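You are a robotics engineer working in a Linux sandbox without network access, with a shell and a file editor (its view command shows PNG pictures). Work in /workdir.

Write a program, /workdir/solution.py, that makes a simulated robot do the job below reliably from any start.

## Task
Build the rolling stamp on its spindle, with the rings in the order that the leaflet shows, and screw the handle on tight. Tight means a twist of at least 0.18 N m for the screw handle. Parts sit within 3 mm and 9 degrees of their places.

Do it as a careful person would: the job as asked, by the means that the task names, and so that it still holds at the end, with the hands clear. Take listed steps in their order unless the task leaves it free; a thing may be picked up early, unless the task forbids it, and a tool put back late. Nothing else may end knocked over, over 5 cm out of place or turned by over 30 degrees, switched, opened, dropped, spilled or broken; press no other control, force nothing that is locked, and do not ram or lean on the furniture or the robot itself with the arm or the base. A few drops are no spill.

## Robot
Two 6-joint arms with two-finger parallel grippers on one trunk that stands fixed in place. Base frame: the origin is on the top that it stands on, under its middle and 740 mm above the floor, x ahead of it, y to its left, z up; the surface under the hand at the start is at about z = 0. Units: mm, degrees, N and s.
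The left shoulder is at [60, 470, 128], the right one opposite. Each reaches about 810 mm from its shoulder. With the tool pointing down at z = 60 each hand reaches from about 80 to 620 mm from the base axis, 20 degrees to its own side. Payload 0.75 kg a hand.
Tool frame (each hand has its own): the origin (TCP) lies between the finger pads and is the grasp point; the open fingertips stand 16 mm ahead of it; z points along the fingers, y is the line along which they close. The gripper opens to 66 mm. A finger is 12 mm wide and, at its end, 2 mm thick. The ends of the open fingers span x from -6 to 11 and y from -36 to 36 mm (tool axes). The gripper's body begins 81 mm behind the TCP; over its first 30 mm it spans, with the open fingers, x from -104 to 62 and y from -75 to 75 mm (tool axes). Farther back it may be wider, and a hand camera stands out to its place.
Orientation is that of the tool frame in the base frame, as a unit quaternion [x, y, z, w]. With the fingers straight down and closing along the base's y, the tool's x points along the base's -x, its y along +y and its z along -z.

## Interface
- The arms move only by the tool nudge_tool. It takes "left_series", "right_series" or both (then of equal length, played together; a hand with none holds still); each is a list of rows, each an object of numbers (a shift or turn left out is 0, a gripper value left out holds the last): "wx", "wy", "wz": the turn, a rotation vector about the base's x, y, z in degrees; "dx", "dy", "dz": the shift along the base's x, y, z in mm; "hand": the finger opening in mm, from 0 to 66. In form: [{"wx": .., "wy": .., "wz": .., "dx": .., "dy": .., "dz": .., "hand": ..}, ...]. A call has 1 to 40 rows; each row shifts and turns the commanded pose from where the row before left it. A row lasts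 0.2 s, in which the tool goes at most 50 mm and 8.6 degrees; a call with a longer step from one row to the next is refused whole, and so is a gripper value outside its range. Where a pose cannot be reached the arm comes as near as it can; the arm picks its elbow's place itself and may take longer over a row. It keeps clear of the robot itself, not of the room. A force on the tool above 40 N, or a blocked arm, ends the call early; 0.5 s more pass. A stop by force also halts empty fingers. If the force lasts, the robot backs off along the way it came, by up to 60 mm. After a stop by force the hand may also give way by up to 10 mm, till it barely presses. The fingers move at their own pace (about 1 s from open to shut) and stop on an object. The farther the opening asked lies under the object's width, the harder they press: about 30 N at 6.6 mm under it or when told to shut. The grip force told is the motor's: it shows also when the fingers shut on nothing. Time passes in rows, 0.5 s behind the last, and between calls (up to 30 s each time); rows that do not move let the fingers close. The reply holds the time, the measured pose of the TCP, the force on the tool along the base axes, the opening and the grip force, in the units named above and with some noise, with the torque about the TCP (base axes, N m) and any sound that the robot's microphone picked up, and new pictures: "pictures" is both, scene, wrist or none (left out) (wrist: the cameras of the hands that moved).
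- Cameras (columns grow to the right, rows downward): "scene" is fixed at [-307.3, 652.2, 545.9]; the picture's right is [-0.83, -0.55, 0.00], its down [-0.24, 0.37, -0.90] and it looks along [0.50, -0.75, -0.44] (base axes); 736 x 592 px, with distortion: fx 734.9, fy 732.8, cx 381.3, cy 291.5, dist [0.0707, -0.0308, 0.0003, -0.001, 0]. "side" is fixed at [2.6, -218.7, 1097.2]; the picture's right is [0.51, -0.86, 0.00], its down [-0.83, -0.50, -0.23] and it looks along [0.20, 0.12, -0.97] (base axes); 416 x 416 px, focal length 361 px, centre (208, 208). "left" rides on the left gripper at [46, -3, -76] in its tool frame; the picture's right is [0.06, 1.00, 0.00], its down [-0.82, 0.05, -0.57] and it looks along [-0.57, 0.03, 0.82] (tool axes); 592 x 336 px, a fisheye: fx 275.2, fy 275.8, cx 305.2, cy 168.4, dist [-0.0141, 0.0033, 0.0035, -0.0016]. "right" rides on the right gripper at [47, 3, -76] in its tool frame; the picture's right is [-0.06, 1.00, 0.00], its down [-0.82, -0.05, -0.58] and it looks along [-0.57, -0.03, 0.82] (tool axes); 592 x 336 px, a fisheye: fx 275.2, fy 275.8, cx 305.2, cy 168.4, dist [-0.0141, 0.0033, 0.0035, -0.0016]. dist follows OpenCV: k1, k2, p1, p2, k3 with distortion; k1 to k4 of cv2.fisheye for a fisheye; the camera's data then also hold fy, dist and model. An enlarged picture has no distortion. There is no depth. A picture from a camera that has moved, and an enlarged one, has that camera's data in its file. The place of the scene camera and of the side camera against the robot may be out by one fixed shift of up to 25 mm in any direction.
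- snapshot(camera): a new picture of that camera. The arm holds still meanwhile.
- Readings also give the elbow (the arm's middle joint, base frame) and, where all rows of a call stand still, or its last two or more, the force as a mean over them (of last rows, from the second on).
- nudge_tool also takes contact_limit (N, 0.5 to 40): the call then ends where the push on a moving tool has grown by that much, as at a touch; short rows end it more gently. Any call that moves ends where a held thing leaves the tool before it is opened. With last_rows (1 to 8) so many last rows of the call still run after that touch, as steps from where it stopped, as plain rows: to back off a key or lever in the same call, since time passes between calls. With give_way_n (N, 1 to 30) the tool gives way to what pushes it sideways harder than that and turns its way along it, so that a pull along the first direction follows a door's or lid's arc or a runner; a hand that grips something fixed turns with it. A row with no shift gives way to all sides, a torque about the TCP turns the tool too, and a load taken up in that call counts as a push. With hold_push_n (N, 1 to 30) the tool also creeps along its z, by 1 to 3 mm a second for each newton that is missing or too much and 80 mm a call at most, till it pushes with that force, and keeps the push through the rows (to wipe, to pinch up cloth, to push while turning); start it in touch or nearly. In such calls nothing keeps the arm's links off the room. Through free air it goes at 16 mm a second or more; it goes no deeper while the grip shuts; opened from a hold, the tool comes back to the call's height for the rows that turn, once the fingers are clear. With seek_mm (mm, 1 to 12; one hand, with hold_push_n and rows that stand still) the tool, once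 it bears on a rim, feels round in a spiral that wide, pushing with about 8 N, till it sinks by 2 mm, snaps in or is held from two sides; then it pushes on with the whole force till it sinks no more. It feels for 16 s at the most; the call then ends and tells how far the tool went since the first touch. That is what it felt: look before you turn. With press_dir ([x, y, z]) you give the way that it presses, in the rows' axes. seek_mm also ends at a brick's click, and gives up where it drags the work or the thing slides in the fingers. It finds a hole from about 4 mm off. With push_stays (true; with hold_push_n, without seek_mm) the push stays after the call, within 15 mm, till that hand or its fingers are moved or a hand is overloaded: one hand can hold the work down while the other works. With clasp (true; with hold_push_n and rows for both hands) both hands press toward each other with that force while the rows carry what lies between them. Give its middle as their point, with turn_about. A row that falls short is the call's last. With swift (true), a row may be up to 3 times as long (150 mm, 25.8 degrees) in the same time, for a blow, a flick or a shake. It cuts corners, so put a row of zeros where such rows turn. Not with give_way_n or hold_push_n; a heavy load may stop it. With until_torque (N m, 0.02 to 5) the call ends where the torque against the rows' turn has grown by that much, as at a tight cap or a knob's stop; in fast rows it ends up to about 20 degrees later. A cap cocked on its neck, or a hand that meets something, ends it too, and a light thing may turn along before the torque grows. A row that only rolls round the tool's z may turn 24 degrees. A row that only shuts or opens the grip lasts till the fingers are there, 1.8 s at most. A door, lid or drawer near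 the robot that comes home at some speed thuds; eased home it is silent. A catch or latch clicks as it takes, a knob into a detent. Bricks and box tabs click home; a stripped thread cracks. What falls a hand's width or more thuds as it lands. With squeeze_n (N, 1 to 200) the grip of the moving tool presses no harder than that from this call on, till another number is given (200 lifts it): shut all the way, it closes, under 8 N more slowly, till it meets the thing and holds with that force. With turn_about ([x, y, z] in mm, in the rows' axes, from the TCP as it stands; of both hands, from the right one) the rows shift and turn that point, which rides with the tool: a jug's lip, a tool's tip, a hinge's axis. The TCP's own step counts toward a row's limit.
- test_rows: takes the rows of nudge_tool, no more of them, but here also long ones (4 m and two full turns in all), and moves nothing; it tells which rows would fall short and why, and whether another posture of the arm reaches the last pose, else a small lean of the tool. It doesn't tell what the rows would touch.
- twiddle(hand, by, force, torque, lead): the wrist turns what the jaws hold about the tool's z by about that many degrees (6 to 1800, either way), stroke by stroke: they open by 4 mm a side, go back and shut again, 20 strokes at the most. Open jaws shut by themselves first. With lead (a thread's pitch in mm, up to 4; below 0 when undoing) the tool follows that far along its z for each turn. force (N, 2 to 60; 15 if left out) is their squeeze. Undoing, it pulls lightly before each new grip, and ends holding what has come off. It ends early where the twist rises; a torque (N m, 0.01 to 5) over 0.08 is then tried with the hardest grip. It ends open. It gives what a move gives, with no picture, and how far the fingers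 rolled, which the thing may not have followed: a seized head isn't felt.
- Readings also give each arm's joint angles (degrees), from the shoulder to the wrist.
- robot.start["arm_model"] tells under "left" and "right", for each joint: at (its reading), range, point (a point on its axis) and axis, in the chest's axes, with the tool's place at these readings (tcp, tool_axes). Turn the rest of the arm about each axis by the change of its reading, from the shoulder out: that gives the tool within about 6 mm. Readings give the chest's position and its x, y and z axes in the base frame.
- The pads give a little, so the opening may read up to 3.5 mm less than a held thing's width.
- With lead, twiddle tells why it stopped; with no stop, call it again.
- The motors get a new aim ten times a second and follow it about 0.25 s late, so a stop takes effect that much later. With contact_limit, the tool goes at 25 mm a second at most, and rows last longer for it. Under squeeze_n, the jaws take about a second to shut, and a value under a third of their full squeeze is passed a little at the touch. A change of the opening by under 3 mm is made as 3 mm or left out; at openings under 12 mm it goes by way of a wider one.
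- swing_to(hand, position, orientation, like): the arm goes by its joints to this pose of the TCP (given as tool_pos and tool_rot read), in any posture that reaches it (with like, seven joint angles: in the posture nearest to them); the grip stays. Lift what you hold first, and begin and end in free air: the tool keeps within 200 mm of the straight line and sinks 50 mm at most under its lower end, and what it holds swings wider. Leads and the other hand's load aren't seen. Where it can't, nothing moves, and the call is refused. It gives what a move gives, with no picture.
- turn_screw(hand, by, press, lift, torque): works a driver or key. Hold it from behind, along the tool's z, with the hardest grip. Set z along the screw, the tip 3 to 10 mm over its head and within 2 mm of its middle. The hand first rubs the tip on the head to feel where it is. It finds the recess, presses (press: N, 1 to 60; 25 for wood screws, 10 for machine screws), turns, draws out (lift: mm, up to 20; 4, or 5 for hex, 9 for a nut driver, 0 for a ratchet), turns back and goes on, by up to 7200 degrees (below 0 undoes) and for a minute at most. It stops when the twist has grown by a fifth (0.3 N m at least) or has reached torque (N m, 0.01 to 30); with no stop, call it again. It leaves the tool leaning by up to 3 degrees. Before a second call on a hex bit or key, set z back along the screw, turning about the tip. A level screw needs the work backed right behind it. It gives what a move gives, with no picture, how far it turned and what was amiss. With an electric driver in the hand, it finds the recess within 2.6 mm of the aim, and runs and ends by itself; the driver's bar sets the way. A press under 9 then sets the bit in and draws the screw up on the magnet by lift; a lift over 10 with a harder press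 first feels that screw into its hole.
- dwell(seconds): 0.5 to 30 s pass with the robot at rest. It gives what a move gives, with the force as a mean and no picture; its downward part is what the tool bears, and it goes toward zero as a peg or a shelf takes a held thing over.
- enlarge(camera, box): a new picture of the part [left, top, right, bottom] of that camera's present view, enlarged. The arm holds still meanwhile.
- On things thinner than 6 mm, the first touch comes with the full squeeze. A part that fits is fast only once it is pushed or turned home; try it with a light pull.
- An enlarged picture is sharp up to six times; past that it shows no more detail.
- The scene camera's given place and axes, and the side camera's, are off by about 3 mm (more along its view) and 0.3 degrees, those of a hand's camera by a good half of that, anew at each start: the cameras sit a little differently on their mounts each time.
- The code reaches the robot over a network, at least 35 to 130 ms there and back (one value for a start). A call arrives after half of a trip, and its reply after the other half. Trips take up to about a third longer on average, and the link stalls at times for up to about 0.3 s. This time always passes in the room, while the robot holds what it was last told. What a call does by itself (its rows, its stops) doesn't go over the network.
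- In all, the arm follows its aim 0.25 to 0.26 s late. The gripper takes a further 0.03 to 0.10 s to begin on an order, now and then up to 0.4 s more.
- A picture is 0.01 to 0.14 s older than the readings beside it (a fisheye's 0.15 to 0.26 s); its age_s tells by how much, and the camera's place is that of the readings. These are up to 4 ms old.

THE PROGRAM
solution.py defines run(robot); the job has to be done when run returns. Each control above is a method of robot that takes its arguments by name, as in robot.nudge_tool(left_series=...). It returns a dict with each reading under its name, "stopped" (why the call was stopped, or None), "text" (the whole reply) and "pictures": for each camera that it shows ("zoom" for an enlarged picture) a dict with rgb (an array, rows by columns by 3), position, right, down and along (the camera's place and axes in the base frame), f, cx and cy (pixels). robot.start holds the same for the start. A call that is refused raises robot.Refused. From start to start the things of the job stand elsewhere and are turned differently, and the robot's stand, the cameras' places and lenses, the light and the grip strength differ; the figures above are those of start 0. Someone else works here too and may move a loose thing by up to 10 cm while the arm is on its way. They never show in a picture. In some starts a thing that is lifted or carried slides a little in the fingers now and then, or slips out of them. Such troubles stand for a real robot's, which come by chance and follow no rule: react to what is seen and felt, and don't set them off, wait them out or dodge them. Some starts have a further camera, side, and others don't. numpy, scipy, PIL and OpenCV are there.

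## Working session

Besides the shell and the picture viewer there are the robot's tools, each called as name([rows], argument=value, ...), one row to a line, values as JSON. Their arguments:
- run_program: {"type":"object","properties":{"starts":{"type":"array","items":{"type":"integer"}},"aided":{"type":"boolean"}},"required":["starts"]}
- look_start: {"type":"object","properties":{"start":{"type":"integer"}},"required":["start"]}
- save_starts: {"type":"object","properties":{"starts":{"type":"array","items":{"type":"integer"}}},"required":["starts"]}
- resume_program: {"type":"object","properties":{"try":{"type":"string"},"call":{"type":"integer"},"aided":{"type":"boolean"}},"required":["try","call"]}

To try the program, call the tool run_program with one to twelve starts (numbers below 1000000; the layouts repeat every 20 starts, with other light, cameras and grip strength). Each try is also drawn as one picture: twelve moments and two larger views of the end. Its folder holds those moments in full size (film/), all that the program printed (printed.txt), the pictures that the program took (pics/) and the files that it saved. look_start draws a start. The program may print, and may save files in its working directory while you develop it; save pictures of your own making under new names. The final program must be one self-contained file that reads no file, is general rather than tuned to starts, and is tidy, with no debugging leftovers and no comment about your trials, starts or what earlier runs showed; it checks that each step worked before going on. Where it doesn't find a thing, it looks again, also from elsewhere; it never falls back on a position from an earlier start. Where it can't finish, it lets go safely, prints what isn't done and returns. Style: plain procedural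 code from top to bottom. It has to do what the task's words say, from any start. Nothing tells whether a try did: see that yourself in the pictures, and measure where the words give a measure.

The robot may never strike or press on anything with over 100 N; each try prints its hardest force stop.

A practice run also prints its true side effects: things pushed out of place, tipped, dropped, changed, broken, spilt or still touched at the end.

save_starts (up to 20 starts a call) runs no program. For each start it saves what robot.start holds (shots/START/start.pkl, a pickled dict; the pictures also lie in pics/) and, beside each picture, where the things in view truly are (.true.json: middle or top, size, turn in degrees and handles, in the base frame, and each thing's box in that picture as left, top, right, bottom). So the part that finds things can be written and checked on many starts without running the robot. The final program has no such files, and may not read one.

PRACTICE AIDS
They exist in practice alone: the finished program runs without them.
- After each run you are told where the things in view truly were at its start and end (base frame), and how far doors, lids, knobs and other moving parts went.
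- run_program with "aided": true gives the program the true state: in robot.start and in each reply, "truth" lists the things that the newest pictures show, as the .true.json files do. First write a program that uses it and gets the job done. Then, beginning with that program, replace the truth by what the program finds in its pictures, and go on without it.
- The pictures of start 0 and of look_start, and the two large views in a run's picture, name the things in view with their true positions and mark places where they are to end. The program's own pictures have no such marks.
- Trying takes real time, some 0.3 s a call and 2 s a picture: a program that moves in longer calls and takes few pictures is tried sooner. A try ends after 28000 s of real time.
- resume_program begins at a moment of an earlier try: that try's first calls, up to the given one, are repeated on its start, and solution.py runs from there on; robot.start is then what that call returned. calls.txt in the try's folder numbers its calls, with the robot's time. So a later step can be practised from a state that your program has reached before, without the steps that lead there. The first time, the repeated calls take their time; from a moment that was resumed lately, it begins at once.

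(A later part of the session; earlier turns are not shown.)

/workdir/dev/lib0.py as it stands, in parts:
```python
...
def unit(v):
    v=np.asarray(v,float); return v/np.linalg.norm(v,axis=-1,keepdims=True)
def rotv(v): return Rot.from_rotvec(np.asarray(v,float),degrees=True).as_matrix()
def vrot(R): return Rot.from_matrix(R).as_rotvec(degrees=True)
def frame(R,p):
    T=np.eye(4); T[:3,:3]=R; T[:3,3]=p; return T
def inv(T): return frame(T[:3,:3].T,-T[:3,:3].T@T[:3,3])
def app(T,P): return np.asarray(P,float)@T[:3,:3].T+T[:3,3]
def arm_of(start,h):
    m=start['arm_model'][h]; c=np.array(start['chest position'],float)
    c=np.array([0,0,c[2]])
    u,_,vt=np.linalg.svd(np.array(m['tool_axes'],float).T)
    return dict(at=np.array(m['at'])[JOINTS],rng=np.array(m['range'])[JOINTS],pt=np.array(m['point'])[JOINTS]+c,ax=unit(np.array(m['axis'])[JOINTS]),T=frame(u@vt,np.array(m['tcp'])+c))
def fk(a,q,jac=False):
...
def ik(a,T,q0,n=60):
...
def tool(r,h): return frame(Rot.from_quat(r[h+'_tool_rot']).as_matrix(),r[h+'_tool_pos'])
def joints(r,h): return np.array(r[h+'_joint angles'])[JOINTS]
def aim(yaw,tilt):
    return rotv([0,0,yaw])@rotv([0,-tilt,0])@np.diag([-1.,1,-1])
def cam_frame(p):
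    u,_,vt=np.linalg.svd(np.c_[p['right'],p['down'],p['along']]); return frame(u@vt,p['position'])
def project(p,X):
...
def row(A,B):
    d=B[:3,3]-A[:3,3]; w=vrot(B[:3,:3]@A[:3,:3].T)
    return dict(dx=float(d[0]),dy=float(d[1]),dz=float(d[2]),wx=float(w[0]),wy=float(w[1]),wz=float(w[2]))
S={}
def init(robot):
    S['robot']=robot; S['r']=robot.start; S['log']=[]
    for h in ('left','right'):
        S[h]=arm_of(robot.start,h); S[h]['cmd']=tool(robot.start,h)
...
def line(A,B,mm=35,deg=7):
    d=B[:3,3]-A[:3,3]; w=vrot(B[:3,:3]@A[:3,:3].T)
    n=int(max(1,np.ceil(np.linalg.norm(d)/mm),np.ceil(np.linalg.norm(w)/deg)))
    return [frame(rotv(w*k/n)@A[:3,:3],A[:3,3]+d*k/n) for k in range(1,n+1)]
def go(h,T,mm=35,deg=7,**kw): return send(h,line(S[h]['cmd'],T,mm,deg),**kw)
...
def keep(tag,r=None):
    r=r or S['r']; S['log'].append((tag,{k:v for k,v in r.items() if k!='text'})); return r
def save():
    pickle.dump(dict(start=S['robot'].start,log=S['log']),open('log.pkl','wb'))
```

View /workdir/v/a.jpg

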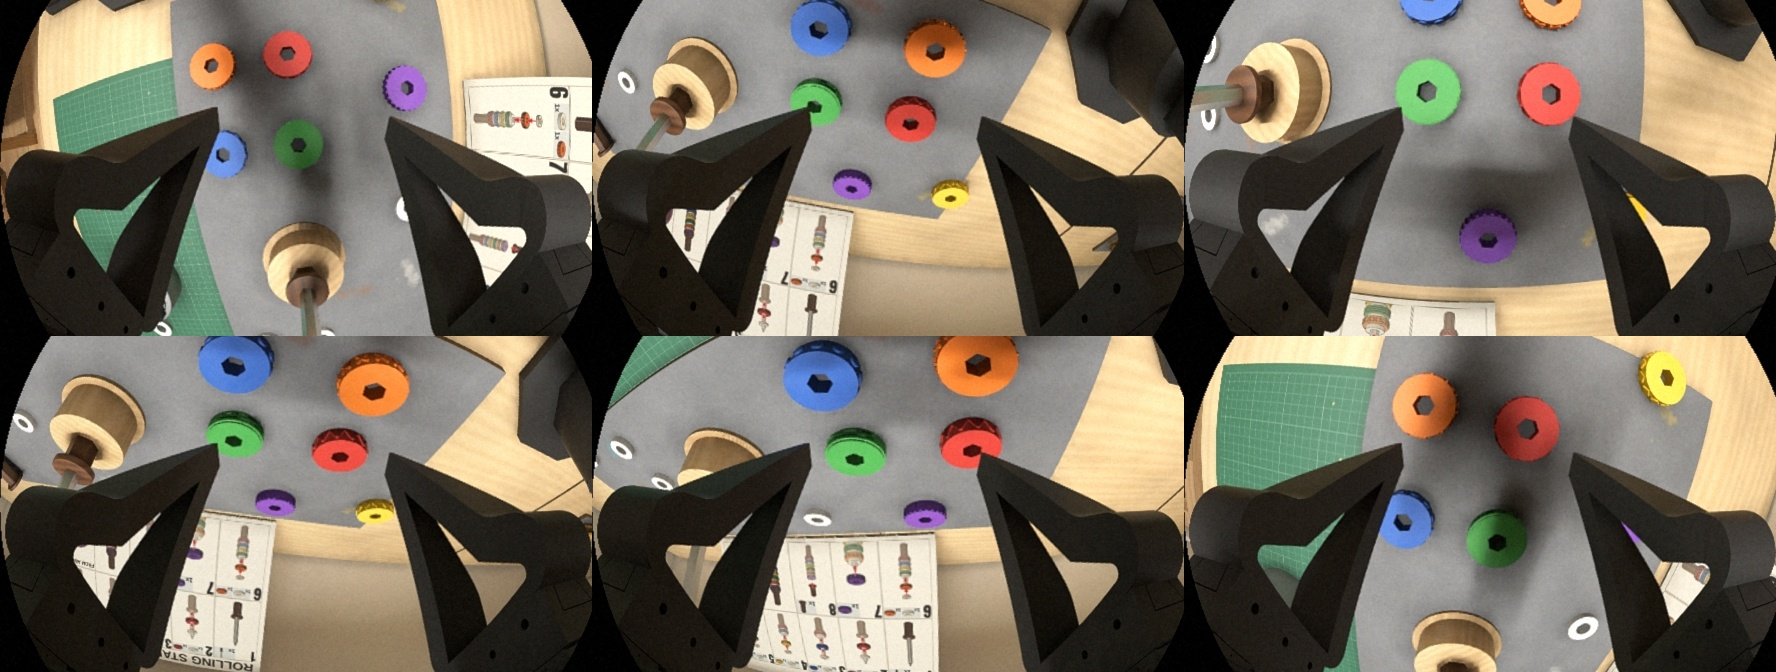

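```bash
cd /workdir; cat > dev/an2.py <<'EOF'
import sys; sys.path.insert(0,'/workdir/dev')
from lib0 import *
np.set_printoptions(precision=2,suppress=True,linewidth=200)
HUE=dict(red=0,orange=25,yellow=48,green=125,blue=222,purple=272)
def holes(p):
    rgb=p['rgb']; hsv=cv2.cvtColor(cv2.GaussianBlur(rgb,(0,0),0.7).astype(np.float32)/255,cv2.COLOR_RGB2HSV)
    out={}
    for n,h in HUE.items():
        m=((np.abs((hsv[...,0]-h+180)%360-180)<(12 if n in('red','orange','yellow') else 22))&(hsv[...,1]>(0.58 if n in('orange','yellow') else 0.4))&(hsv[...,2]>0.2)).astype(np.uint8)
        k,lab,st,cen=cv2.connectedComponentsWithStats(m)
        if k<2: continue
        i=1+np.argmax(st[1:,4])
        if st[i,4]<300: continue
        col=np.median(rgb[(lab==i)&(hsv[...,2]>=np.median(hsv[...,2][lab==i]))],0)
        x,y,w,hh=st[i,:4]; 
        if x<2 or y<2 or y+hh>334: continue
        sub=cv2.resize(rgb[y:y+hh,x:x+w].astype(np.float32),None,fx=6,fy=6,interpolation=cv2.INTER_CUBIC)
        d=np.linalg.norm(sub-col,axis=-1)/np.linalg.norm(col)
        k,lab2,st2,cen2=cv2.connectedComponentsWithStats((d>0.33).astype(np.uint8))
        best=None
        for j in range(1,k):
            a,b,c,e,ar=st2[j]
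            if a>0 and b>0 and a+c<w*6 and b+e<hh*6 and ar>0.04*st[i,4]*36 and (best is None or ar>st2[best,4]): best=j
        if best: out[n]=(cen2[best]+0.5)/6-0.5+[x,y]
    return out
res={}
for run in (0,20,40):
    L=pickle.load(open(f'runs/004_start{run}/log.pkl','rb'))
    tr={t['name'].split()[0]:np.array(t['centre'])+[0,0,7] for t in L['start']['truth'] if 'ring' in t['name']}
    print('run',run); res[run]=[]
    for tag,r in L['log']:
        p=r['pictures']['left']; H=holes(p); C=cam_frame(p)
        if len(H)<4: continue
        X=np.array([tr[n] for n in H]); uv=np.array(list(H.values()))
        T=tool(r,'left')
        def pose(x): return frame(rotv(x[3:])@C[:3,:3],T[:3,3]+x[:3]+rotv(x[3:])@(C[:3,3]-T[:3,3]))
        f=lambda x:(project(p,app(inv(pose(x)),X))-uv).ravel()
        s=least_squares(f,np.zeros(6),loss='soft_l1',f_scale=0.5)
        res[run].append((tag,r,X,uv))
        if run==0 or tag=='view' and len(res[run])%3==0: print(tag,len(H),joints(r,'left'),'dp',s.x[:3].round(1),'dw',s.x[3:].round(1),'tool',(T[:3,:3].T@s.x[3:]).round(1),'rms %.2f'%np.sqrt(np.mean(s.fun**2)))
pickle.dump(res,open('dev/an2.pkl','wb'))
EOF
python3 dev/an2.py
```

```text
run 0
view 5 [ 66.5   7.3  86.9 -12.9 105.4 -35.9] dp [ 3.7 -5.5  1.5] dw [ 0.1 -2.4  1.2] tool [-1.6  0.5 -2.1] rms 0.10
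view 4 [ 66.2 -20.8 115.3  -3.8  83.2  51.4] dp [ 0.8 -6.8  1.3] dw [ 1.3 -1.5 -1.3] tool [-1.6 -1.1  1.5] rms 0.07
view 4 [ 57.7 -11.5 117.5   2.6  83.   13.3] dp [ 1.6 -1.5  0.6] dw [ 0.7 -1.8 -0. ] tool [-1.7 -0.9 -0.2] rms 0.11
view 5 [ 79.4 -26.  128.1  -7.4  71.2  47.5] dp [ 3.7 -2.  -0.7] dw [ 0.6 -1.  -0.3] tool [-1.  -0.5  0.5] rms 0.04
view 5 [ 96.4 -15.8 133.4 -29.2  66.7 106. ] dp [-1.4 -2.3  1.2] dw [-0.6 -0.7 -2.5] tool [ 1.7 -0.7  2. ] rms 0.03
view 4 [ 57.6  -8.3 114.2   2.6  79.4  20.9] dp [-4.  -1.3 -1.6] dw [-0.  -3.3  0.5] tool [-1.9 -2.7 -0.7] rms 0.06
view 5 [ 50.    6.8  87.    7.4 104.8  20.8] dp [-6.2  0.5 -5.8] dw [-0.5 -3.7 -0.4] tool [-1.5 -3.4 -0.1] rms 0.11
view 4 [ 55.5  -1.1 116.4   8.6  75.4  37. ] dp [ 5.7 -1.5  3. ] dw [ 0.5 -1.1  1.5] tool [-0.4 -0.9 -1.6] rms 0.12
view 4 [ 49.2 -13.9 124.7   6.5  66.8 -52.2] dp [ 1.1 -0.  -0.4] dw [ 0.3 -2.   1.4] tool [-2.   0.6 -1.2] rms 0.09
view 5 [ 58.9 -52.1 152.5  -4.2  52.8   9.7] dp [ 1.8 -3.5  0.8] dw [ 0.3 -1.   1.2] tool [-1.5 -0.4 -0.6] rms 0.05
view 5 [ 95.7  -8.8 125.  -27.8  74.4 117.1] dp [-2.9 -1.2  0.2] dw [-0.8 -0.9 -2.9] tool [ 2.2 -0.7  2.1] rms 0.03
view 5 [ 64.4 -31.6 139.7  -8.   55.7  26.7] dp [-2.1 -1.3  0.9] dw [-0.1 -2.  -0.6] tool [-1.  -1.6  0.9] rms 0.06
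view 4 [ 43.8  -4.5 102.7  14.3  92.9  51.1] dp [-4.5  0.  -4.2] dw [ 0.6 -3.8 -1.1] tool [-0.4 -3.8  1.1] rms 0.07
view 4 [  3.9 -23.2 125.2  22.8  81.7 -98.7] dp [ 1.4  0.2 -2.7] dw [ 2.2 -0.7  2. ] tool [-1.1  2.2 -1.8] rms 0.04
view 4 [ 91.5  -6.1 113.5 -24.2  79.6 109. ] dp [-0.9 -1.5 -0.5] dw [-0.8 -1.4 -2.4] tool [ 2.  -1.2  1.8] rms 0.02
view 4 [44.  -0.7 99.5 16.7 96.  48.1] dp [-6.2 -0.9 -5.7] dw [ 0.7 -4.5 -0.3] tool [-0.4 -4.5  0.1] rms 0.06
view 4 [ 49.3   9.4  86.5  11.8 105.3  29. ] dp [-1.1  2.2 -1.7] dw [ 0.  -2.5  1.9] tool [-0.1 -2.4 -2.1] rms 0.12
view 4 [ 71.4 -12.9 123.6  -6.7  67.6  80.1] dp [-1.5 -1.1 -0.2] dw [-0.5 -1.9 -1.6] tool [ 0.9 -1.8  1.6] rms 0.04
hyst 4 [ 57.3 -27.7 134.   -0.6  64.2   7.3] dp [ 0.3 -0.2  0.1] dw [ 0.  -2.1 -0.2] tool [-1.6 -1.3  0.4] rms 0.01
hyst 4 [ 56.8 -27.7 134.1  -0.5  64.2   6.9] dp [ 0.3 -0.1  0.4] dw [ 0.  -2.  -0.2] tool [-1.5 -1.3  0.4] rms 0.06
hyst 4 [ 57.2 -27.5 134.3  -0.6  64.1   7.4] dp [ 0.6 -0.6  0.4] dw [ 0.1 -2.1 -0.2] tool [-1.6 -1.3  0.4] rms 0.02
hyst 4 [ 57.2 -29.  134.3  -0.7  64.1   7.2] dp [ 0.6 -0.2  0.3] dw [ 0.  -2.1 -0.1] tool [-1.6 -1.3  0.4] rms 0.03
hyst 4 [ 57.  -28.7 134.6  -0.6  64.2   7. ] dp [0.4 0.1 0.3] dw [ 0.  -2.1 -0.2] tool [-1.6 -1.3  0.4] rms 0.02
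hyst 5 [ 56.8 -28.1 133.4  -0.5  64.1   6.7] dp [ 0.2 -0.1  0.5] dw [ 0.  -2.  -0.1] tool [-1.5 -1.3  0.4] rms 0.06
hyst 5 [ 57.1 -28.1 133.7  -0.5  64.    7.1] dp [ 0.1 -0.1  0.4] dw [ 0.  -2.  -0.1] tool [-1.5 -1.3  0.4] rms 0.05
hyst 4 [ 57.2 -28.  134.   -0.6  63.8   7.2] dp [ 0.2 -0.2  0.5] dw [ 0.  -2.  -0.1] tool [-1.5 -1.3  0.4] rms 0.01
hyst 4 [ 57.  -28.  134.1  -0.5  64.2   6.9] dp [ 0.4 -0.3  0.4] dw [ 0.1 -2.1 -0.1] tool [-1.6 -1.3  0.4] rms 0.03
hyst 4 [ 57.1 -28.  134.1  -0.5  63.9   7. ] dp [ 0.3 -0.4  0.2] dw [ 0.  -2.1 -0.1] tool [-1.6 -1.3  0.4] rms 0.04
hyst 4 [ 57.1 -28.  134.1  -0.4  63.9   7.2] dp [ 0.2 -0.3  0.1] dw [ 0.  -2.1 -0.1] tool [-1.6 -1.4  0.4] rms 0.03
hyst 4 [ 57.1 -28.1 134.1  -0.6  64.1   6.9] dp [ 0.3 -0.3  0.2] dw [ 0.  -2.1 -0.1] tool [-1.6 -1.3  0.4] rms 0.01
run 20
view 4 [ 58.  -11.6 117.3   2.8  83.3  13.8] dp [ 4.4 -6.6 -0.1] dw [ 1.4 -1.1  2. ] tool [-1.4  0.2 -2.3] rms 0.11
view 5 [ 96.5 -15.6 133.5 -29.3  66.5 106.2] dp [-0.1 -2.8 -1. ] dw [-0.3 -0.8 -3.2] tool [ 1.7 -0.8  2.8] rms 0.05
view 4 [ 55.8  -1.1 117.    8.6  74.7  37.3] dp [-0.7 -1.6 -2.3] dw [ 0.3 -2.   0.1] tool [-0.8 -1.9 -0.3] rms 0.08
view 5 [ 95.8  -8.4 125.1 -27.6  74.1 117. ] dp [-1.5 -2.1 -2. ] dw [-1.1 -1.2 -2.9] tool [ 2.6 -1.   2. ] rms 0.01
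view 4 [  3.9 -23.  125.3  22.7  81.5 -98.6] dp [-0.8 -0.8 -4.1] dw [ 2.3 -0.6  2.7] tool [-1.3  2.3 -2.5] rms 0.02
view 5 [44.  -0.7 99.5 16.6 95.7 48.2] dp [-7.7 -2.2 -8.8] dw [ 0.8 -4.5 -0.7] tool [-0.6 -4.6  0.5] rms 0.11
run 40
view 4 [ 57.7 -10.9 116.7   3.1  83.4  13.6] dp [ 2.8 -7.8 -0.7] dw [ 1.4 -1.5  2.1] tool [-1.6 -0.2 -2.4] rms 0.08
view 5 [ 57.1  -7.7 113.9   2.7  79.2  20.4] dp [-6.3 -3.7 -4.6] dw [-0.7 -3.7  0.7] tool [-1.5 -3.4 -0.8] rms 0.04
view 5 [ 49.  -13.6 124.4   6.7  66.9 -52.3] dp [-2.7 -0.4 -4.1] dw [ 0.6 -2.   2. ] tool [-2.1  0.8 -1.8] rms 0.08
view 5 [ 65.  -31.8 139.6  -8.5  55.9  27.5] dp [-5.2 -7.4 -2.7] dw [-0.3 -2.3  0.8] tool [-1.5 -1.9 -0.3] rms 0.06
view 4 [ 91.6  -6.5 113.9 -24.3  79.6 109.2] dp [ 1.8 -3.8 -2.5] dw [-0.9 -1.5 -3. ] tool [ 2.3 -1.3  2.2] rms 0.01
view 4 [ 49.3  10.   85.5  11.9 105.8  29.2] dp [-3.4  0.3 -5.2] dw [-0.  -2.7  3.3] tool [ 0.5 -2.6 -3.3] rms 0.10
```

```bash
cd /workdir; cat > dev/an3.py <<'EOF'
import sys; sys.path.insert(0,'/workdir/dev')
from lib0 import *
np.set_printoptions(precision=2,suppress=True,linewidth=200,formatter={'float':lambda x:'%6.2f'%x})
res=pickle.load(open('dev/an2.pkl','rb'))
for run in (0,20,40):
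    L=pickle.load(open(f'runs/004_start{run}/log.pkl','rb')); a=arm_of(L['start'],'left')
    V=[]
    for tag,r,X,uv in res[run]:
        if tag!='view' and len(V) and V[-1][0]=='hyst': continue
        p=r['pictures']['left']; C=cam_frame(p); T=tool(r,'left'); q,_=ik(a,T,joints(r,'left'))
        V.append((tag,q,inv(fk(a,q))@C,p,X,uv))
    if run==0:
      for tag,q,M,p,X,uv in V:
        f=lambda x:(project(p,app(inv(fk(a,q+x)@M),X))-uv).ravel()
        s=least_squares(f,np.zeros(6)); print(q,'dq',s.x)
    def fit(name,n,model):
        def f(x):
            D=frame(rotv(x[3:6]),x[:3])
            return np.r_[np.concatenate([(project(p,app(inv(model(q,x[6:])@M@D),X))-uv).ravel() for tag,q,M,p,X,uv in V]),x[:3]/2*0.1,x[3:6]/0.2*0.1,x[6:]*0.002]
        s=least_squares(f,np.zeros(6+n)); print(run,name,'rms %.2f'%np.sqrt(np.mean(s.fun[:-6-n]**2)),s.x)
    fit('offs',6,lambda q,x:fk(a,q+x))
    fit('offs+gain',12,lambda q,x:fk(a,q+x[:6]+x[6:]*(q-[50,-10,110,0,80,0])/50))
    def grav(q,x):
        T,J=fk(a,q,True); return fk(a,q+x[:6]+x[6:]*J[2]/5)
    fit('offs+grav',12,grav)
EOF
python3 dev/an3.py
```

```text
[ 66.49   7.26  86.96 -12.87 105.45 -35.96] dq [  0.64   0.91  -1.36  -1.52   0.09   2.13]
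[ 66.12 -20.85 115.35  -3.75  83.11  51.38] dq [  1.86   1.61  -1.52  -1.88   0.61   0.61]
[ 57.72 -11.51 117.46   2.61  82.98  13.33] dq [  1.20   0.10  -0.29  -1.71  -0.25   1.64]
[ 79.46 -26.07 128.10  -7.48  71.17  47.56] dq [  0.06   0.85  -0.42  -1.09  -0.02  -0.03]
[ 96.37 -15.84 133.46 -29.25  66.64 105.96] dq [  0.84  -0.66   0.58  -1.09  -1.00  -0.85]
[ 57.64  -8.28 114.24   2.57  79.45  21.08] dq [  2.63  -1.25   1.49  -2.64  -2.05   3.84]
[ 49.99   6.86  86.95   7.44 104.86  20.76] dq [  1.98  -2.45   3.58  -2.16  -3.97   1.34]
[ 55.53  -1.15 116.44   8.57  75.30  37.02] dq [ -0.12   0.23  -1.05  -0.97   0.34   1.89]
[ 49.28 -13.87 124.68   6.45  66.83 -52.12] dq [  1.17  -0.62   0.59  -1.98  -1.28   3.15]
[ 58.81 -52.14 152.52  -4.11  52.87   9.55] dq [  3.20   1.06  -0.37  -3.74  -0.43   5.78]
[ 95.67  -8.82 124.95 -27.81  74.39 117.10] dq [  1.45  -0.85   1.11  -1.44  -1.23  -0.27]
[ 64.49 -31.65 139.70  -8.05  55.69  26.80] dq [  2.56  -0.63   0.57  -2.88  -0.47   3.14]
[ 43.85  -4.47 102.65  14.28  92.93  51.15] dq [  2.50  -1.80   2.08  -2.87  -2.84   1.21]
[  3.85 -23.16 125.20  22.84  81.73 -98.80] dq [  1.67  -0.59   0.42  -2.00  -1.85   3.70]
[ 91.52  -6.12 113.52 -24.19  79.55 109.02] dq [  1.13  -0.64   1.17  -1.73  -1.47  -0.20]
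[ 44.05  -0.70  99.45  16.66  95.97  48.14] dq [  2.85  -2.27   2.71  -3.06  -3.84   2.21]
[ 49.27   9.34  86.50  11.88 105.27  29.00] dq [  0.47  -1.72   2.02  -1.15  -2.39   2.16]
[ 71.39 -12.88 123.56  -6.73  67.61  80.13] dq [  1.52  -0.66   0.84  -1.83  -1.20   0.69]
[ 57.39 -27.68 134.02  -0.66  64.18   7.49] dq [  1.73  -0.69   0.63  -2.32  -0.98   2.29]
0 offs rms 2.03 [  0.53   4.46  -4.40   0.74   0.42  -0.88   0.40   0.53   0.17  -1.24  -1.28  -0.45]
0 offs+gain rms 1.53 [ -0.47   6.97 -10.00   0.34   0.56  -0.60   0.69   0.22   2.20  -1.24  -3.32   0.44  -1.43  -2.80  -2.11   0.18  -0.79  -1.12]
0 offs+grav rms 1.86 [ -0.44   8.72  -8.39   0.96   0.60  -0.55   0.42   0.57  -0.47  -1.24  -2.63  -0.13  -0.00  -0.13  -1.66   2.19   3.32 353.48]
20 offs rms 2.51 [ -0.30   0.47  -2.18   0.31  -0.32   0.67   0.68   0.56   0.07  -1.41  -1.13   1.62]
20 offs+gain rms 1.83 [ -0.99  -0.31  -3.85  -0.15  -0.01   0.46   1.08  -0.10   1.49  -1.43  -2.25   2.39  -1.44  -3.18  -2.73  -0.82  -2.19  -1.63]
20 offs+grav rms 2.41 [ -0.77   3.57  -4.76   0.52  -0.27   1.02   0.69  -0.29  -0.48  -1.40  -2.22   1.98   0.00  -0.79  -1.45   1.78   2.23 -274.12]
40 offs rms 2.77 [ -2.94   4.49  -1.60   1.10   0.10  -0.63   0.44   0.86  -0.23  -1.32  -0.94   0.67]
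40 offs+gain rms 2.10 [ -4.99   7.14  -9.33   0.38   0.54  -0.50   0.79   0.17   2.99  -1.38  -4.11   1.22  -2.05  -4.61  -3.56   0.14  -1.63  -1.35]
40 offs+grav rms 2.53 [ -3.97   9.25  -5.03   1.41   0.42  -0.46   0.50  -1.83  -1.75  -1.34  -2.79   0.80  -0.00  -2.45  -3.13   2.37   4.27  54.34]
```

```bash
cd /workdir; cat > dev/e1.py <<'EOF'
def run(robot):
    init(robot); h='left'; a=S[h]
    go('right',frame(aim(0,0),[300,-470,326]))
    rng=np.random.default_rng(1)
    sh=np.array([60,470.])
    n=0
    while n<40:
        tgt=np.array([rng.uniform(200,270),rng.uniform(190,240),20])
        az=np.degrees(np.arctan2(*(tgt[:2]-sh)[::-1]))
        yaw=az+rng.uniform(-70,80); tilt=rng.uniform(-40,30)
        R=aim(yaw,tilt); d=rng.uniform(190,380)
        look=R@unit([-0.38,0,0.92])
        p=tgt-look*d-R@np.array([46,0,-76.])
        T=frame(R,p)
        if p[2]<100 or p[1]<150 and p[2]<250 or p[0]<60 or p[0]>400: continue
        q,e=ik(a,T,joints(S['r'],h))
        if e>0.1 or q[2]<20 or abs(q[3])>80 or q[4]>120 or q[4]<20: continue
        r=go(h,T); r0={k:v for k,v in r.items() if k.startswith(h)}
        r=robot.nudge_tool(left_series=[{'dx':0}],pictures='wrist'); r['cmd']=T; r['before']=r0; keep('view',r); n+=1
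    save()
EOF
cat dev/lib0.py dev/e1.py > solution.py
```

```text
(no output)
```

run_program(starts=[0,20], aided=true)

```text
start 0: the program ran to its end; ended at 126 s after 81 calls; force stops 0; side effects: none; picture: runs/005_start0/film.png
truly, at the start (base frame, mm): red stamp ring middle [235.0, 255.0, 16.0], turned -90.0 degrees; white spacer middle [155.0, -120.0, 13.0], turned 90.0 degrees; blue stamp ring middle [155.0, 160.0, 16.0], turned -73.0 degrees; white spacer middle [141.0, -234.0, 13.0], turned -42.0 degrees; yellow stamp ring middle [345.0, 339.0, 16.0], turned -9.0 degrees; white spacer middle [235.0, -120.0, 13.0], turned 90.0 degrees; green stamp ring middle [235.0, 160.0, 16.0], turned -39.0 degrees; white spacer middle [-19.0, -99.0, 4.0], turned 100.0 degrees; orange stamp ring middle [155.0, 255.0, 16.0], turned -22.0 degrees; white spacer middle [358.0, 71.0, 13.0], turned -32.0 degrees; purple stamp ring middle [359.0, 209.0, 16.0], turned -67.0 degrees; screw handle middle [350.0, -283.0, 27.0], turned -75.0 degrees; stamp spindle middle [225.0, 20.0, 114.0], turned -90.0 degrees; rolling stamp work board middle [265.0, 20.0, 25.0], turned -90.0 degrees; rolling stamp leaflet middle [546.0, 8.0, 133.0], turned -90.0 degrees
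truly, at the end (base frame, mm): red stamp ring middle [235.0, 255.0, 16.0], turned -90.0 degrees; white spacer middle [155.0, -120.0, 13.0], turned 90.0 degrees; blue stamp ring middle [155.0, 160.0, 16.0], turned -73.0 degrees; white spacer middle [141.0, -234.0, 13.0], turned -42.0 degrees; yellow stamp ring middle [345.0, 339.0, 16.0], turned -9.0 degrees; white spacer middle [235.0, -120.0, 13.0], turned 90.0 degrees; green stamp ring middle [235.0, 160.0, 16.0], turned -39.0 degrees; white spacer middle [-19.0, -99.0, 4.0], turned 100.0 degrees; orange stamp ring middle [155.0, 255.0, 16.0], turned -22.0 degrees; white spacer middle [358.0, 71.0, 13.0], turned -32.0 degrees; purple stamp ring middle [359.0, 209.0, 16.0], turned -67.0 degrees; screw handle middle [350.0, -283.0, 27.0], turned -75.0 degrees; stamp spindle middle [225.0, 20.0, 114.0], turned -90.0 degrees; rolling stamp work board middle [265.0, 20.0, 25.0], turned -90.0 degrees; rolling stamp leaflet middle [546.0, 8.0, 133.0], turned -90.0 degrees

start 20: the program ran to its end; ended at 122 s after 81 calls; force stops 0; side effects: none; picture: runs/005_start20/film.png
truly, at the start (base frame, mm): red stamp ring middle [235.0, 255.0, 16.0], turned -90.0 degrees; white spacer middle [155.0, -120.0, 13.0], turned 90.0 degrees; blue stamp ring middle [155.0, 160.0, 16.0], turned -73.0 degrees; white spacer middle [141.0, -234.0, 13.0], turned -42.0 degrees; yellow stamp ring middle [345.0, 339.0, 16.0], turned -9.0 degrees; white spacer middle [235.0, -120.0, 13.0], turned 90.0 degrees; green stamp ring middle [235.0, 160.0, 16.0], turned -39.0 degrees; white spacer middle [-19.0, -99.0, 4.0], turned 100.0 degrees; orange stamp ring middle [155.0, 255.0, 16.0], turned -22.0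 degrees; white spacer middle [358.0, 71.0, 13.0], turned -32.0 degrees; purple stamp ring middle [359.0, 209.0, 16.0], turned -67.0 degrees; screw handle middle [350.0, -283.0, 27.0], turned -75.0 degrees; stamp spindle middle [225.0, 20.0, 114.0], turned -90.0 degrees; rolling stamp work board middle [265.0, 20.0, 25.0], turned -90.0 degrees; rolling stamp leaflet middle [546.0, 8.0, 133.0], turned -90.0 degrees
truly, at the end (base frame, mm): red stamp ring middle [235.0, 255.0, 16.0], turned -90.0 degrees; white spacer middle [155.0, -120.0, 13.0], turned 90.0 degrees; blue stamp ring middle [155.0, 160.0, 16.0], turned -73.0 degrees; white spacer middle [141.0, -234.0, 13.0], turned -42.0 degrees; yellow stamp ring middle [345.0, 339.0, 16.0], turned -9.0 degrees; white spacer middle [235.0, -120.0, 13.0], turned 90.0 degrees; green stamp ring middle [235.0, 160.0, 16.0], turned -39.0 degrees; white spacer middle [-19.0, -99.0, 4.0], turned 100.0 degrees; orange stamp ring middle [155.0, 255.0, 16.0], turned -22.0 degrees; white spacer middle [358.0, 71.0, 13.0], turned -32.0 degrees; purple stamp ring middle [359.0, 209.0, 16.0], turned -67.0 degrees; screw handle middle [350.0, -283.0, 27.0], turned -75.0 degrees; stamp spindle middle [225.0, 20.0, 114.0], turned -90.0 degrees; rolling stamp work board middle [265.0, 20.0, 25.0], turned -90.0 degrees; rolling stamp leaflet middle [546.0, 8.0, 133.0], turned -90.0 degrees
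```

```bash
cd /workdir; sed -i 's/004_start/005_start/; s/(0,20,40)/(0,20)/' dev/an2.py dev/an3.py; python3 dev/an2.py >/dev/null; python3 dev/an3.py
```

```text
[ 37.55 -29.63 132.77  10.53  66.07 -39.06] dq [  1.16  -0.93   0.63  -2.10  -1.17   1.73]
[ 99.95 -69.42 139.77 -20.58  88.87  44.80] dq [ 13.43   0.50   0.29  -6.22   3.34  11.63]
[ 79.51 -34.91 126.57 -10.43  78.14  46.45] dq [  2.33  -0.28   0.41  -2.19  -0.63   2.34]
[ 52.89   1.00 106.82   1.59  79.98   8.43] dq [  1.08  -1.01   1.00  -1.82  -1.42   1.43]
[ 47.87   4.30  76.37   6.76 120.05  16.77] dq [  1.20  -0.58   0.69  -1.62  -1.50   1.46]
[ 28.63 -21.37 130.48  16.53  66.58 -70.73] dq [  0.86  -0.94   0.52  -2.04  -1.21   1.62]
[102.62 -20.23 124.98 -21.76  81.21 107.65] dq [  1.82   0.61  -0.05  -1.47  -0.59   1.78]
[ 83.51 -31.73 116.67  -7.80  88.91  49.45] dq [  2.55   0.20   0.22  -2.23  -0.80   2.57]
[100.68 -39.84 120.39 -15.07  92.51  65.44] dq [  3.21   0.62   0.22  -2.34  -0.62   3.12]
[ 59.04 -12.27 102.50   8.88  93.94  63.88] dq [  1.64  -0.03   0.01  -1.78  -0.98   2.01]
[ 44.33  10.92  68.98  16.10 120.04  40.17] dq [  0.87   0.60  -0.67  -1.29  -0.64   1.41]
[ 62.86  -7.94 109.13  -7.94  90.89 -40.15] dq [  1.36   1.02  -1.10  -1.88   0.17   1.41]
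[ 56.37  -3.88  89.21   5.55 106.94  23.53] dq [  0.91  -1.18   1.31  -1.49  -1.87   1.09]
[ 75.79 -14.07 100.33  -4.62  94.20  81.16] dq [  1.68   0.76  -0.58  -1.69  -0.45   1.77]
[ 13.15 -25.84 139.86  32.46  66.88 -97.73] dq [  0.45  -1.06   0.66  -1.76  -1.32   1.30]
[ 30.81 -31.26 121.84  12.59  84.64 -61.37] dq [  0.78  -0.85   0.72  -1.66  -1.50   1.21]
[ 55.19 -31.27 124.56   2.21  79.84 -12.14] dq [  1.11  -0.28   0.19  -1.79  -0.84   1.35]
[ 65.32   4.85  94.39  -9.62  98.59 -32.33] dq [  0.90   0.61  -0.69  -1.67  -0.30   0.82]
[ 93.20  -8.53 101.12 -13.49  93.86 111.11] dq [  1.74   0.85  -0.30  -1.67  -0.70   1.79]
[ 74.07 -11.57 109.47  -8.71  82.89  90.38] dq [  1.97   0.20   0.15  -1.95  -0.76   2.11]
[ 72.02  11.22  82.72 -13.17 113.98 -28.22] dq [  0.26  -0.83   0.50  -1.17  -1.50   0.30]
[ 69.09 -33.99 126.53  -4.95  81.63  39.08] dq [  2.61  -0.02   0.14  -2.30  -0.55   2.86]
[ 40.09   1.64  76.03  22.87 116.34  60.72] dq [  1.60   0.17  -0.34  -1.63  -1.09   2.15]
[ 63.13 -43.73 148.27  -4.94  48.52  12.02] dq [  1.72  -0.79   0.51  -2.53  -0.57   2.23]
[ 10.92 -39.40 132.98  19.37  83.74 -76.20] dq [  0.47  -1.04   0.63  -1.55  -1.30   1.08]
[ 73.07 -17.69 101.13  -1.85  96.37  66.16] dq [  2.07   0.50  -0.32  -1.96  -0.63   2.19]
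[ 70.87 -46.97 135.38  -5.11  79.33  24.35] dq [  2.85  -0.33   0.24  -2.44  -0.59   3.05]
[ 38.23 -19.03 113.17   7.14  83.43 -60.70] dq [  0.77  -0.50   0.42  -1.68  -1.30   1.13]
0 offs rms 0.47 [  0.84  -0.75  -3.54  -0.20   0.10   0.04   0.81  -0.11   0.57  -1.35  -1.59   0.85]
0 offs+gain rms 0.37 [  0.18   0.56  -3.60  -0.00   0.22   0.05   0.74  -0.06   0.66  -1.35  -1.61   0.77   0.18   0.32  -0.02   0.20  -0.14   0.03]
0 offs+grav rms 0.36 [  0.23   2.00  -5.42   0.04   0.23   0.05   0.74  -0.04   0.69  -1.33  -1.95   0.76   0.00  -0.22  -0.15   0.59   0.76 270.67]
20 offs rms 16.94 [ 56.62   3.01  -8.90  -0.65  -9.99  -0.13   3.10  -4.39   4.85  -2.19  -3.80   5.20]
20 offs+gain rms 16.68 [ 50.88  12.24 -28.60  -0.73  -9.10  -0.20   3.59  -4.47   9.46  -2.30  -8.57   5.23  -5.58  -6.99  -8.05  -2.06  -5.77  -2.29]
20 offs+grav rms 16.76 [ 54.57  12.46 -13.50   0.48  -9.91   0.45   3.05  -5.55  15.56  -2.21  -5.36   5.87  -0.00  -0.20   8.57   2.15  -9.24 2372.34]
```

```bash
cd /workdir; cat > dev/an4.py <<'EOF'
import sys; sys.path.insert(0,'/workdir/dev')
from lib0 import *
np.set_printoptions(linewidth=200,formatter={'float':lambda x:'%6.2f'%x})
for run in (0,20):
    L=pickle.load(open(f'runs/005_start{run}/log.pkl','rb')); a=arm_of(L['start'],'left')
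    prev=tool(L['start'],'left'); D=[]
    for tag,r in L['log']:
        q0=joints(r,'left'); q,_=ik(a,tool(r,'left'),q0); qc,_=ik(a,r['cmd'],q0); qb,_=ik(a,tool(r['before'],'left'),q0)
        path=line(prev,r['cmd']); qp,_=ik(a,path[-2] if len(path)>1 else prev,q0); prev=r['cmd']
        D.append((qc,qc-q,qc-qp,q-qb,q-q0))
        if run==0 and len(D)<12: print(qc,'lag',qc-q,'dir',qc-qp,'late',q-qb)
    D=np.array(D)
    print('ik-q vs reading',D[:,4].mean(0),D[:,4].std(0))
    for j in range(6):
        m=np.abs(D[:,2,j])>1; A=np.c_[np.ones(m.sum()),np.sign(D[m,2,j])]
        x=np.linalg.lstsq(A,D[m,1,j],rcond=None)[0]; print(run,j,'bias, friction',x,'res',np.std(A@x-D[m,1,j]).round(2))
EOF
python3 dev/an4.py; python3 - <<'EOF'
import re
import numpy as np
P={}
for l in open('/workdir/layouts.txt'):
    m=re.match(r'\s+(.*?) \[(.*?)\]',l)
    if m: P.setdefault(m[1],[]).append([float(x) for x in m[2].split(',')])
for k,v in P.items():
    v=np.array(v); d=np.minimum(np.hypot(v[:,0]-60,v[:,1]-470),np.hypot(v[:,0]-60,v[:,1]+470))
    print(k,len(v),v.min(0),v.max(0),'shoulder',d.min().round(),d.max().round(),'post',np.hypot(v[:,0],v[:,1]).min().round())
EOF
```

```text
[  9.20 -22.56 134.59  27.94  71.26 -102.04] lag [  0.08  -0.17   1.22   0.10  -1.62  -0.26] dir [ -3.51   1.23   1.52   1.41   0.75 -11.44] late [  0.04   0.12   0.09  -0.09   0.06  -0.14]
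[ 53.95 -12.52 123.80  -0.27  70.27  -9.21] lag [  0.58   1.07  -0.67  -0.83  -0.54   0.74] dir [  4.36   3.75  -3.22  -2.26   2.84  10.53] late [  0.21   0.34  -0.38  -0.13   0.34   0.35]
[ 38.13 -29.85 133.38   9.60  64.29 -38.42] lag [  0.58  -0.22   0.62  -0.93  -1.78   0.64] dir [ -6.75  -5.26   2.60   4.84  -1.03 -11.70] late [ -0.42  -0.40   0.36   0.22  -0.35  -0.43]
[ 60.26  15.00  84.87  -3.22 105.74  -7.34] lag [  0.65   1.30  -1.38  -0.72   0.13   0.47] dir [  1.62   7.86  -9.73  -0.33   8.70   2.33] late [ -0.01   0.27  -0.45   0.08   0.39  -0.08]
[ 91.30 -69.33 140.82 -17.96  86.03  37.59] lag [ -8.66   0.10   1.05   2.62  -2.84  -7.21] dir [ 23.14  -9.80   2.47 -11.41   6.50  22.69] late [  1.39  -0.23   0.09  -0.59   0.38   0.51]
[ 78.99 -33.59 126.29 -10.37  77.31  46.57] lag [ -0.52   1.32  -0.28   0.06  -0.83   0.12] dir [ -1.20   8.40  -4.93   1.49   0.01   3.27] late [ -0.10   0.55  -0.34  -0.01   0.05   0.17]
[ 53.40   2.28 105.92   1.25  79.60   8.63] lag [  0.51   1.28  -0.90  -0.34  -0.38   0.20] dir [ -2.66   7.77  -6.07   0.74   2.67  -4.96] late [ -0.14   0.36  -0.44   0.05   0.17   0.01]
[ 47.96   5.01  76.21   6.29 119.80  16.88] lag [  0.09   0.71  -0.15  -0.47  -0.25   0.11] dir [ -1.13   1.52  -6.98   1.30   8.06   2.18] late [ -0.05   0.09  -0.26   0.06   0.27  -0.00]
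[ 29.24 -22.38 131.75  16.08  64.32 -70.30] lag [  0.61  -1.01   1.26  -0.45  -2.26   0.43] dir [ -3.66  -0.98   3.99   3.65  -3.64 -11.25] late [ -0.18  -0.03   0.17   0.26  -0.24  -0.41]
[101.77 -19.69 124.48 -21.07  80.70 106.93] lag [ -0.85   0.55  -0.51   0.68  -0.52  -0.73] dir [  2.61   2.89  -2.73   0.40   2.93   8.78] late [  0.03   0.23  -0.19   0.06   0.15   0.35]
[ 83.74 -32.19 116.54  -7.94  88.99  49.88] lag [  0.23  -0.46  -0.13  -0.14   0.08   0.43] dir [ -3.91  -0.93  -2.15   2.79   2.15  -9.94] late [ -0.11   0.02  -0.12   0.12   0.13  -0.12]
ik-q vs reading [  0.00  -0.00  -0.02  -0.01   0.03   0.02] [  0.05   0.05   0.05   0.06   0.05   0.08]
0 0 bias, friction [  0.29  -0.04] res 1.62
0 1 bias, friction [  0.08   0.56] res 0.47
0 2 bias, friction [  0.32   0.49] res 0.42
0 3 bias, friction [ -0.33   0.19] res 0.75
0 4 bias, friction [ -1.05   0.29] res 0.74
0 5 bias, friction [  0.22   0.01] res 1.34
ik-q vs reading [  0.00  -0.01   0.03   0.01   0.00  -0.01] [  0.12   0.04   0.05   0.08   0.06   0.12]
20 0 bias, friction [  0.29   0.02] res 0.85
20 1 bias, friction [  0.09   0.69] res 0.32
20 2 bias, friction [  0.07   0.48] res 0.33
20 3 bias, friction [ -0.35   0.21] res 0.59
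20 4 bias, friction [ -0.77   0.27] res 0.65
20 5 bias, friction [  0.18  -0.01] res 0.68
blue stamp ring 20 [155.  60.  16.] [266. 329.  16.] shoulder 250.0 454.0 post 190.0
green stamp ring 20 [235.  60.  16.] [335. 160.  16.] shoulder 356.0 494.0 post 259.0
orange stamp ring 20 [  9. 155.   7.] [255. 333.  16.] shoulder 176.0 370.0 post 256.0
purple stamp ring 20 [ 336. -144.   16.] [488. 209.  16.] shoulder 397.0 591.0 post 342.0
red stamp ring 20 [235. 155.  16.] [335. 255.  16.] shoulder 277.0 418.0 post 312.0
rolling stamp leaflet 20 [540. -93. 133.] [649.  39. 133.] shoulder 638.0 734.0 post 540.0
rolling stamp work board 20 [265. -80.  25.] [365.  20.  25.] shoulder 485.0 544.0 post 266.0
screw handle 20 [ 242. -370.   22.] [ 488. -234.   27.] shoulder 216.0 459.0 post 377.0
stamp spindle 20 [225. -80. 114.] [325.  20. 114.] shoulder 470.0 522.0 post 226.0
white spacer 100 [ -44. -348.    4.] [501. 176.  13.] shoulder 219.0 607.0 post 95.0
yellow stamp ring 20 [313. 153.  14.] [493. 356.  16.] shoulder 281.0 537.0 post 405.0
```

```bash
cd /workdir; python3 - <<'EOF'
s=open('dev/lib0.py').read()
s=s[:s.index('S={}')]
s+='''
S={}
PLAY=np.array([0.25,0.65,0.5,0.3,0.35,0.2])
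def log(*a):
    with open('log.txt','a') as f: print(*a,file=f)
def init(robot):
    np.set_printoptions(precision=2,suppress=True,linewidth=200)
    S['robot']=robot; S['r']=robot.start; S['log']=[]
    for h in ('left','right'):
        S[h]=arm_of(robot.start,h); S[h]['off']=np.zeros(6); S[h]['side']=np.zeros(6)
def now_q(h):
    r=S['r']; return ik(S[h],tool(r,h),joints(r,h),3)[0]+S[h]['off']
def now(h): return fk(S[h],now_q(h))
def follow(h,qs,hand=None,rest=0,**kw):
    a=S[h]; q=now_q(h); side=a['side'].copy(); A=fk(a,q-a['off']+PLAY*side); rows=[]
    for qn in qs:
        side=np.where(np.abs(qn-q)>0.04,np.sign(qn-q),side); q=np.where(np.abs(qn-q)>0.04,qn,q)
        B=fk(a,q-a['off']+PLAY*side)
        for C in line(A,B,48,8.4):
            rows.append(row(A,C)); A=C
    rows+=[{'dx':0.0} for k in range(rest)]
    if hand is not None: rows[0]['hand']=hand
    a['side']=side
    for i in range(0,len(rows),40):
        S['r']=S['robot'].nudge_tool(**{h+'_series':rows[i:i+40]},**kw)
        if S['r']['stopped']: log('STOP',S['r']['stopped']); break
    return S['r']
def line(A,B,mm=35,deg=7):
    d=B[:3,3]-A[:3,3]; w=vrot(B[:3,:3]@A[:3,:3].T)
    n=int(max(1,np.ceil(np.linalg.norm(d)/mm),np.ceil(np.linalg.norm(w)/deg)))
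    return [frame(rotv(w*k/n)@A[:3,:3],A[:3,3]+d*k/n) for k in range(1,n+1)]
def go(h,T,mm=35,deg=7,**kw):
    q=now_q(h); qs=[]
    for B in line(now(h),T,mm,deg):
        q,e=ik(S[h],B,q); qs.append(q)
    if e>0.5: log('unreachable',e,q)
    return follow(h,qs,**kw)
def miss(h,T):
    N=now(h); return N[:3,3]-T[:3,3],vrot(N[:3,:3]@T[:3,:3].T)
def settle(h,T,tol=0.6,n=5):
    for k in range(n):
        d,w=miss(h,T); log('   settle',d,w)
        if np.linalg.norm(d)<tol and np.linalg.norm(w)<0.6: return
        go(h,T,rest=1)
    log('   settle end',*miss(h,T))
def grip(h,mm,**kw):
    S['r']=S['robot'].nudge_tool(**{h+'_series':[{'hand':mm}]},**kw); return S['r']
def snap(tag,cam): 
    r=S['robot'].snapshot(camera=cam); keep(tag,{**S['r'],**r}); return r
def zoom(tag,cam,box): 
    r=S['robot'].enlarge(camera=cam,box=box); keep(tag,{**S['r'],**r}); return r
def keep(tag,r=None):
    r=r or S['r']; S['log'].append((tag,{k:v for k,v in r.items() if k!='text'})); return r
def save():
    pickle.dump(dict(start=S['robot'].start,log=S['log']),open('log.pkl','wb'))
def up(T,d): return frame(T[:3,:3],T[:3,3]+np.array(d if np.ndim(d) else [0,0,d]))
def state(tag,h):
    r=S['r']; log(tag,r['clock'],now(h)[:3,3],'F',r[h+'_wrist_force'],'M',r[h+'_wrist_torque'],'open',r[h+'_opening'],r[h+'_grip_force'],r['stopped'],[l for l in r['text'].split('\\n') if not l.startswith(('left','right','chest','clock','head'))])
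'''
open('dev/lib1.py','w').write(s)
EOF
cat > dev/e2.py <<'EOF'
def run(robot):
    init(robot); h='left'; a=S[h]; a['off']=np.array([0.81,-0.11,0.57,-1.35,-1.59,0.85])
    tr=robot.start['truth']
    def find(n,near=None):
        c=[t for t in tr if t['name'].startswith(n)]
        return min(c,key=lambda t:np.linalg.norm(np.array(t['centre'][:2])-near)) if near else c[0]
    sp=np.array([225,20,215.]); az=-69.9
    go('right',frame(aim(20,60),[130,-150,230]))
    top=79
    for name,near,th in (('red',None,14),('white',[358,71],8),('blue',None,14)):
        t=find(name,near); c=np.array(t['centre'],float)
        dy=((t['yaw']+90)+30)%60-30 if th==14 else 15
        R=aim(az+dy,30)
        hold=np.array([4,0,11. if th==8 else 8.])
        G=frame(R,c-R@hold)
        go(h,up(now(h),[0,0,max(0,250-now(h)[2,3])])); go(h,frame(R,[G[0,3],G[1,3],250]),hand=66)
        go(h,up(G,35),rest=1); settle(h,up(G,35),1.0); snap('pre',h); zoom('prez',h,[180,0,430,200])
        go(h,G,mm=10,rest=1); settle(h,G); state('at',h); snap('at',h)
        grip(h,0); state('shut',h); snap('shut',h)
        go(h,up(G,240),rest=1); state('lift',h); zoom('held',h,[190,20,420,230])
        R=aim(az,30); P=frame(R,sp+[0,0,th/2+6]-R@hold)
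        back=-np.array([np.cos(np.radians(az)),np.sin(np.radians(az)),0])
        go(h,up(P,-back*0+back*45+[0,0,0]),rest=1) if False else None
        go(h,up(P,15),rest=1); go(h,P,rest=1); settle(h,P); snap('over',h); zoom('overz',h,[190,0,420,230]); snap('r','right'); snap('s','scene')
        depth=min(95,215-top-th/2-2)
        for d in (10,20,30,45,70,depth+th/2+6):
            go(h,up(P,-d),mm=5,rest=1,contact_limit=25); state(f'down{d}',h)
        snap('deep',h); snap('r','right'); snap('s','scene')
        grip(h,66 if th==14 else 48); state('open',h); snap('open',h)
        go(h,up(now(h),back*50+[0,0,40]),rest=1); snap('after',h)
        log([ (x['name'],x['centre'],x['yaw'],x['tilt']) for x in robot.snapshot(camera='scene')['truth'] if np.hypot(x['centre'][0]-225,x['centre'][1]-20)<30])
        top+=th
    save()
EOF
cat dev/lib1.py dev/e2.py > solution.py
```

```text
(no output)
```

run_program(starts=[0], aided=true)

```text
start 0: the program ran to its end; ended at 129 s after 130 calls; force stops 2, the hardest at 48 N; side effects: none; picture: runs/006_start0/film.png
truly, at the start (base frame, mm): red stamp ring middle [235.0, 255.0, 16.0], turned -90.0 degrees; white spacer middle [155.0, -120.0, 13.0], turned 90.0 degrees; blue stamp ring middle [155.0, 160.0, 16.0], turned -73.0 degrees; white spacer middle [141.0, -234.0, 13.0], turned -42.0 degrees; yellow stamp ring middle [345.0, 339.0, 16.0], turned -9.0 degrees; white spacer middle [235.0, -120.0, 13.0], turned 90.0 degrees; green stamp ring middle [235.0, 160.0, 16.0], turned -39.0 degrees; white spacer middle [-19.0, -99.0, 4.0], turned 100.0 degrees; orange stamp ring middle [155.0, 255.0, 16.0], turned -22.0 degrees; white spacer middle [358.0, 71.0, 13.0], turned -32.0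 degrees; purple stamp ring middle [359.0, 209.0, 16.0], turned -67.0 degrees; screw handle middle [350.0, -283.0, 27.0], turned -75.0 degrees; stamp spindle middle [225.0, 20.0, 114.0], turned -90.0 degrees; rolling stamp work board middle [265.0, 20.0, 25.0], turned -90.0 degrees; rolling stamp leaflet middle [546.0, 8.0, 133.0], turned -90.0 degrees
truly, at the end (base frame, mm): red stamp ring middle [225.0, 19.0, 86.0], turned -92.0 degrees; white spacer middle [155.0, -120.0, 13.0], turned 90.0 degrees; blue stamp ring middle [152.0, 158.0, 16.0], turned -73.0 degrees; white spacer middle [141.0, -234.0, 13.0], turned -42.0 degrees; yellow stamp ring middle [345.0, 339.0, 16.0], turned -9.0 degrees; white spacer middle [235.0, -120.0, 13.0], turned 90.0 degrees; green stamp ring middle [235.0, 160.0, 16.0], turned -39.0 degrees; white spacer middle [-19.0, -99.0, 4.0], turned 100.0 degrees; orange stamp ring middle [155.0, 255.0, 16.0], turned -22.0 degrees; white spacer middle [225.0, 19.0, 97.0], turned -50.0 degrees; purple stamp ring middle [359.0, 209.0, 16.0], turned -67.0 degrees; screw handle middle [350.0, -283.0, 27.0], turned -75.0 degrees; stamp spindle middle [225.0, 20.0, 114.0], turned -90.0 degrees; rolling stamp work board middle [265.0, 20.0, 25.0], turned -90.0 degrees; rolling stamp leaflet middle [546.0, 8.0, 133.0], turned -90.0 degrees
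```

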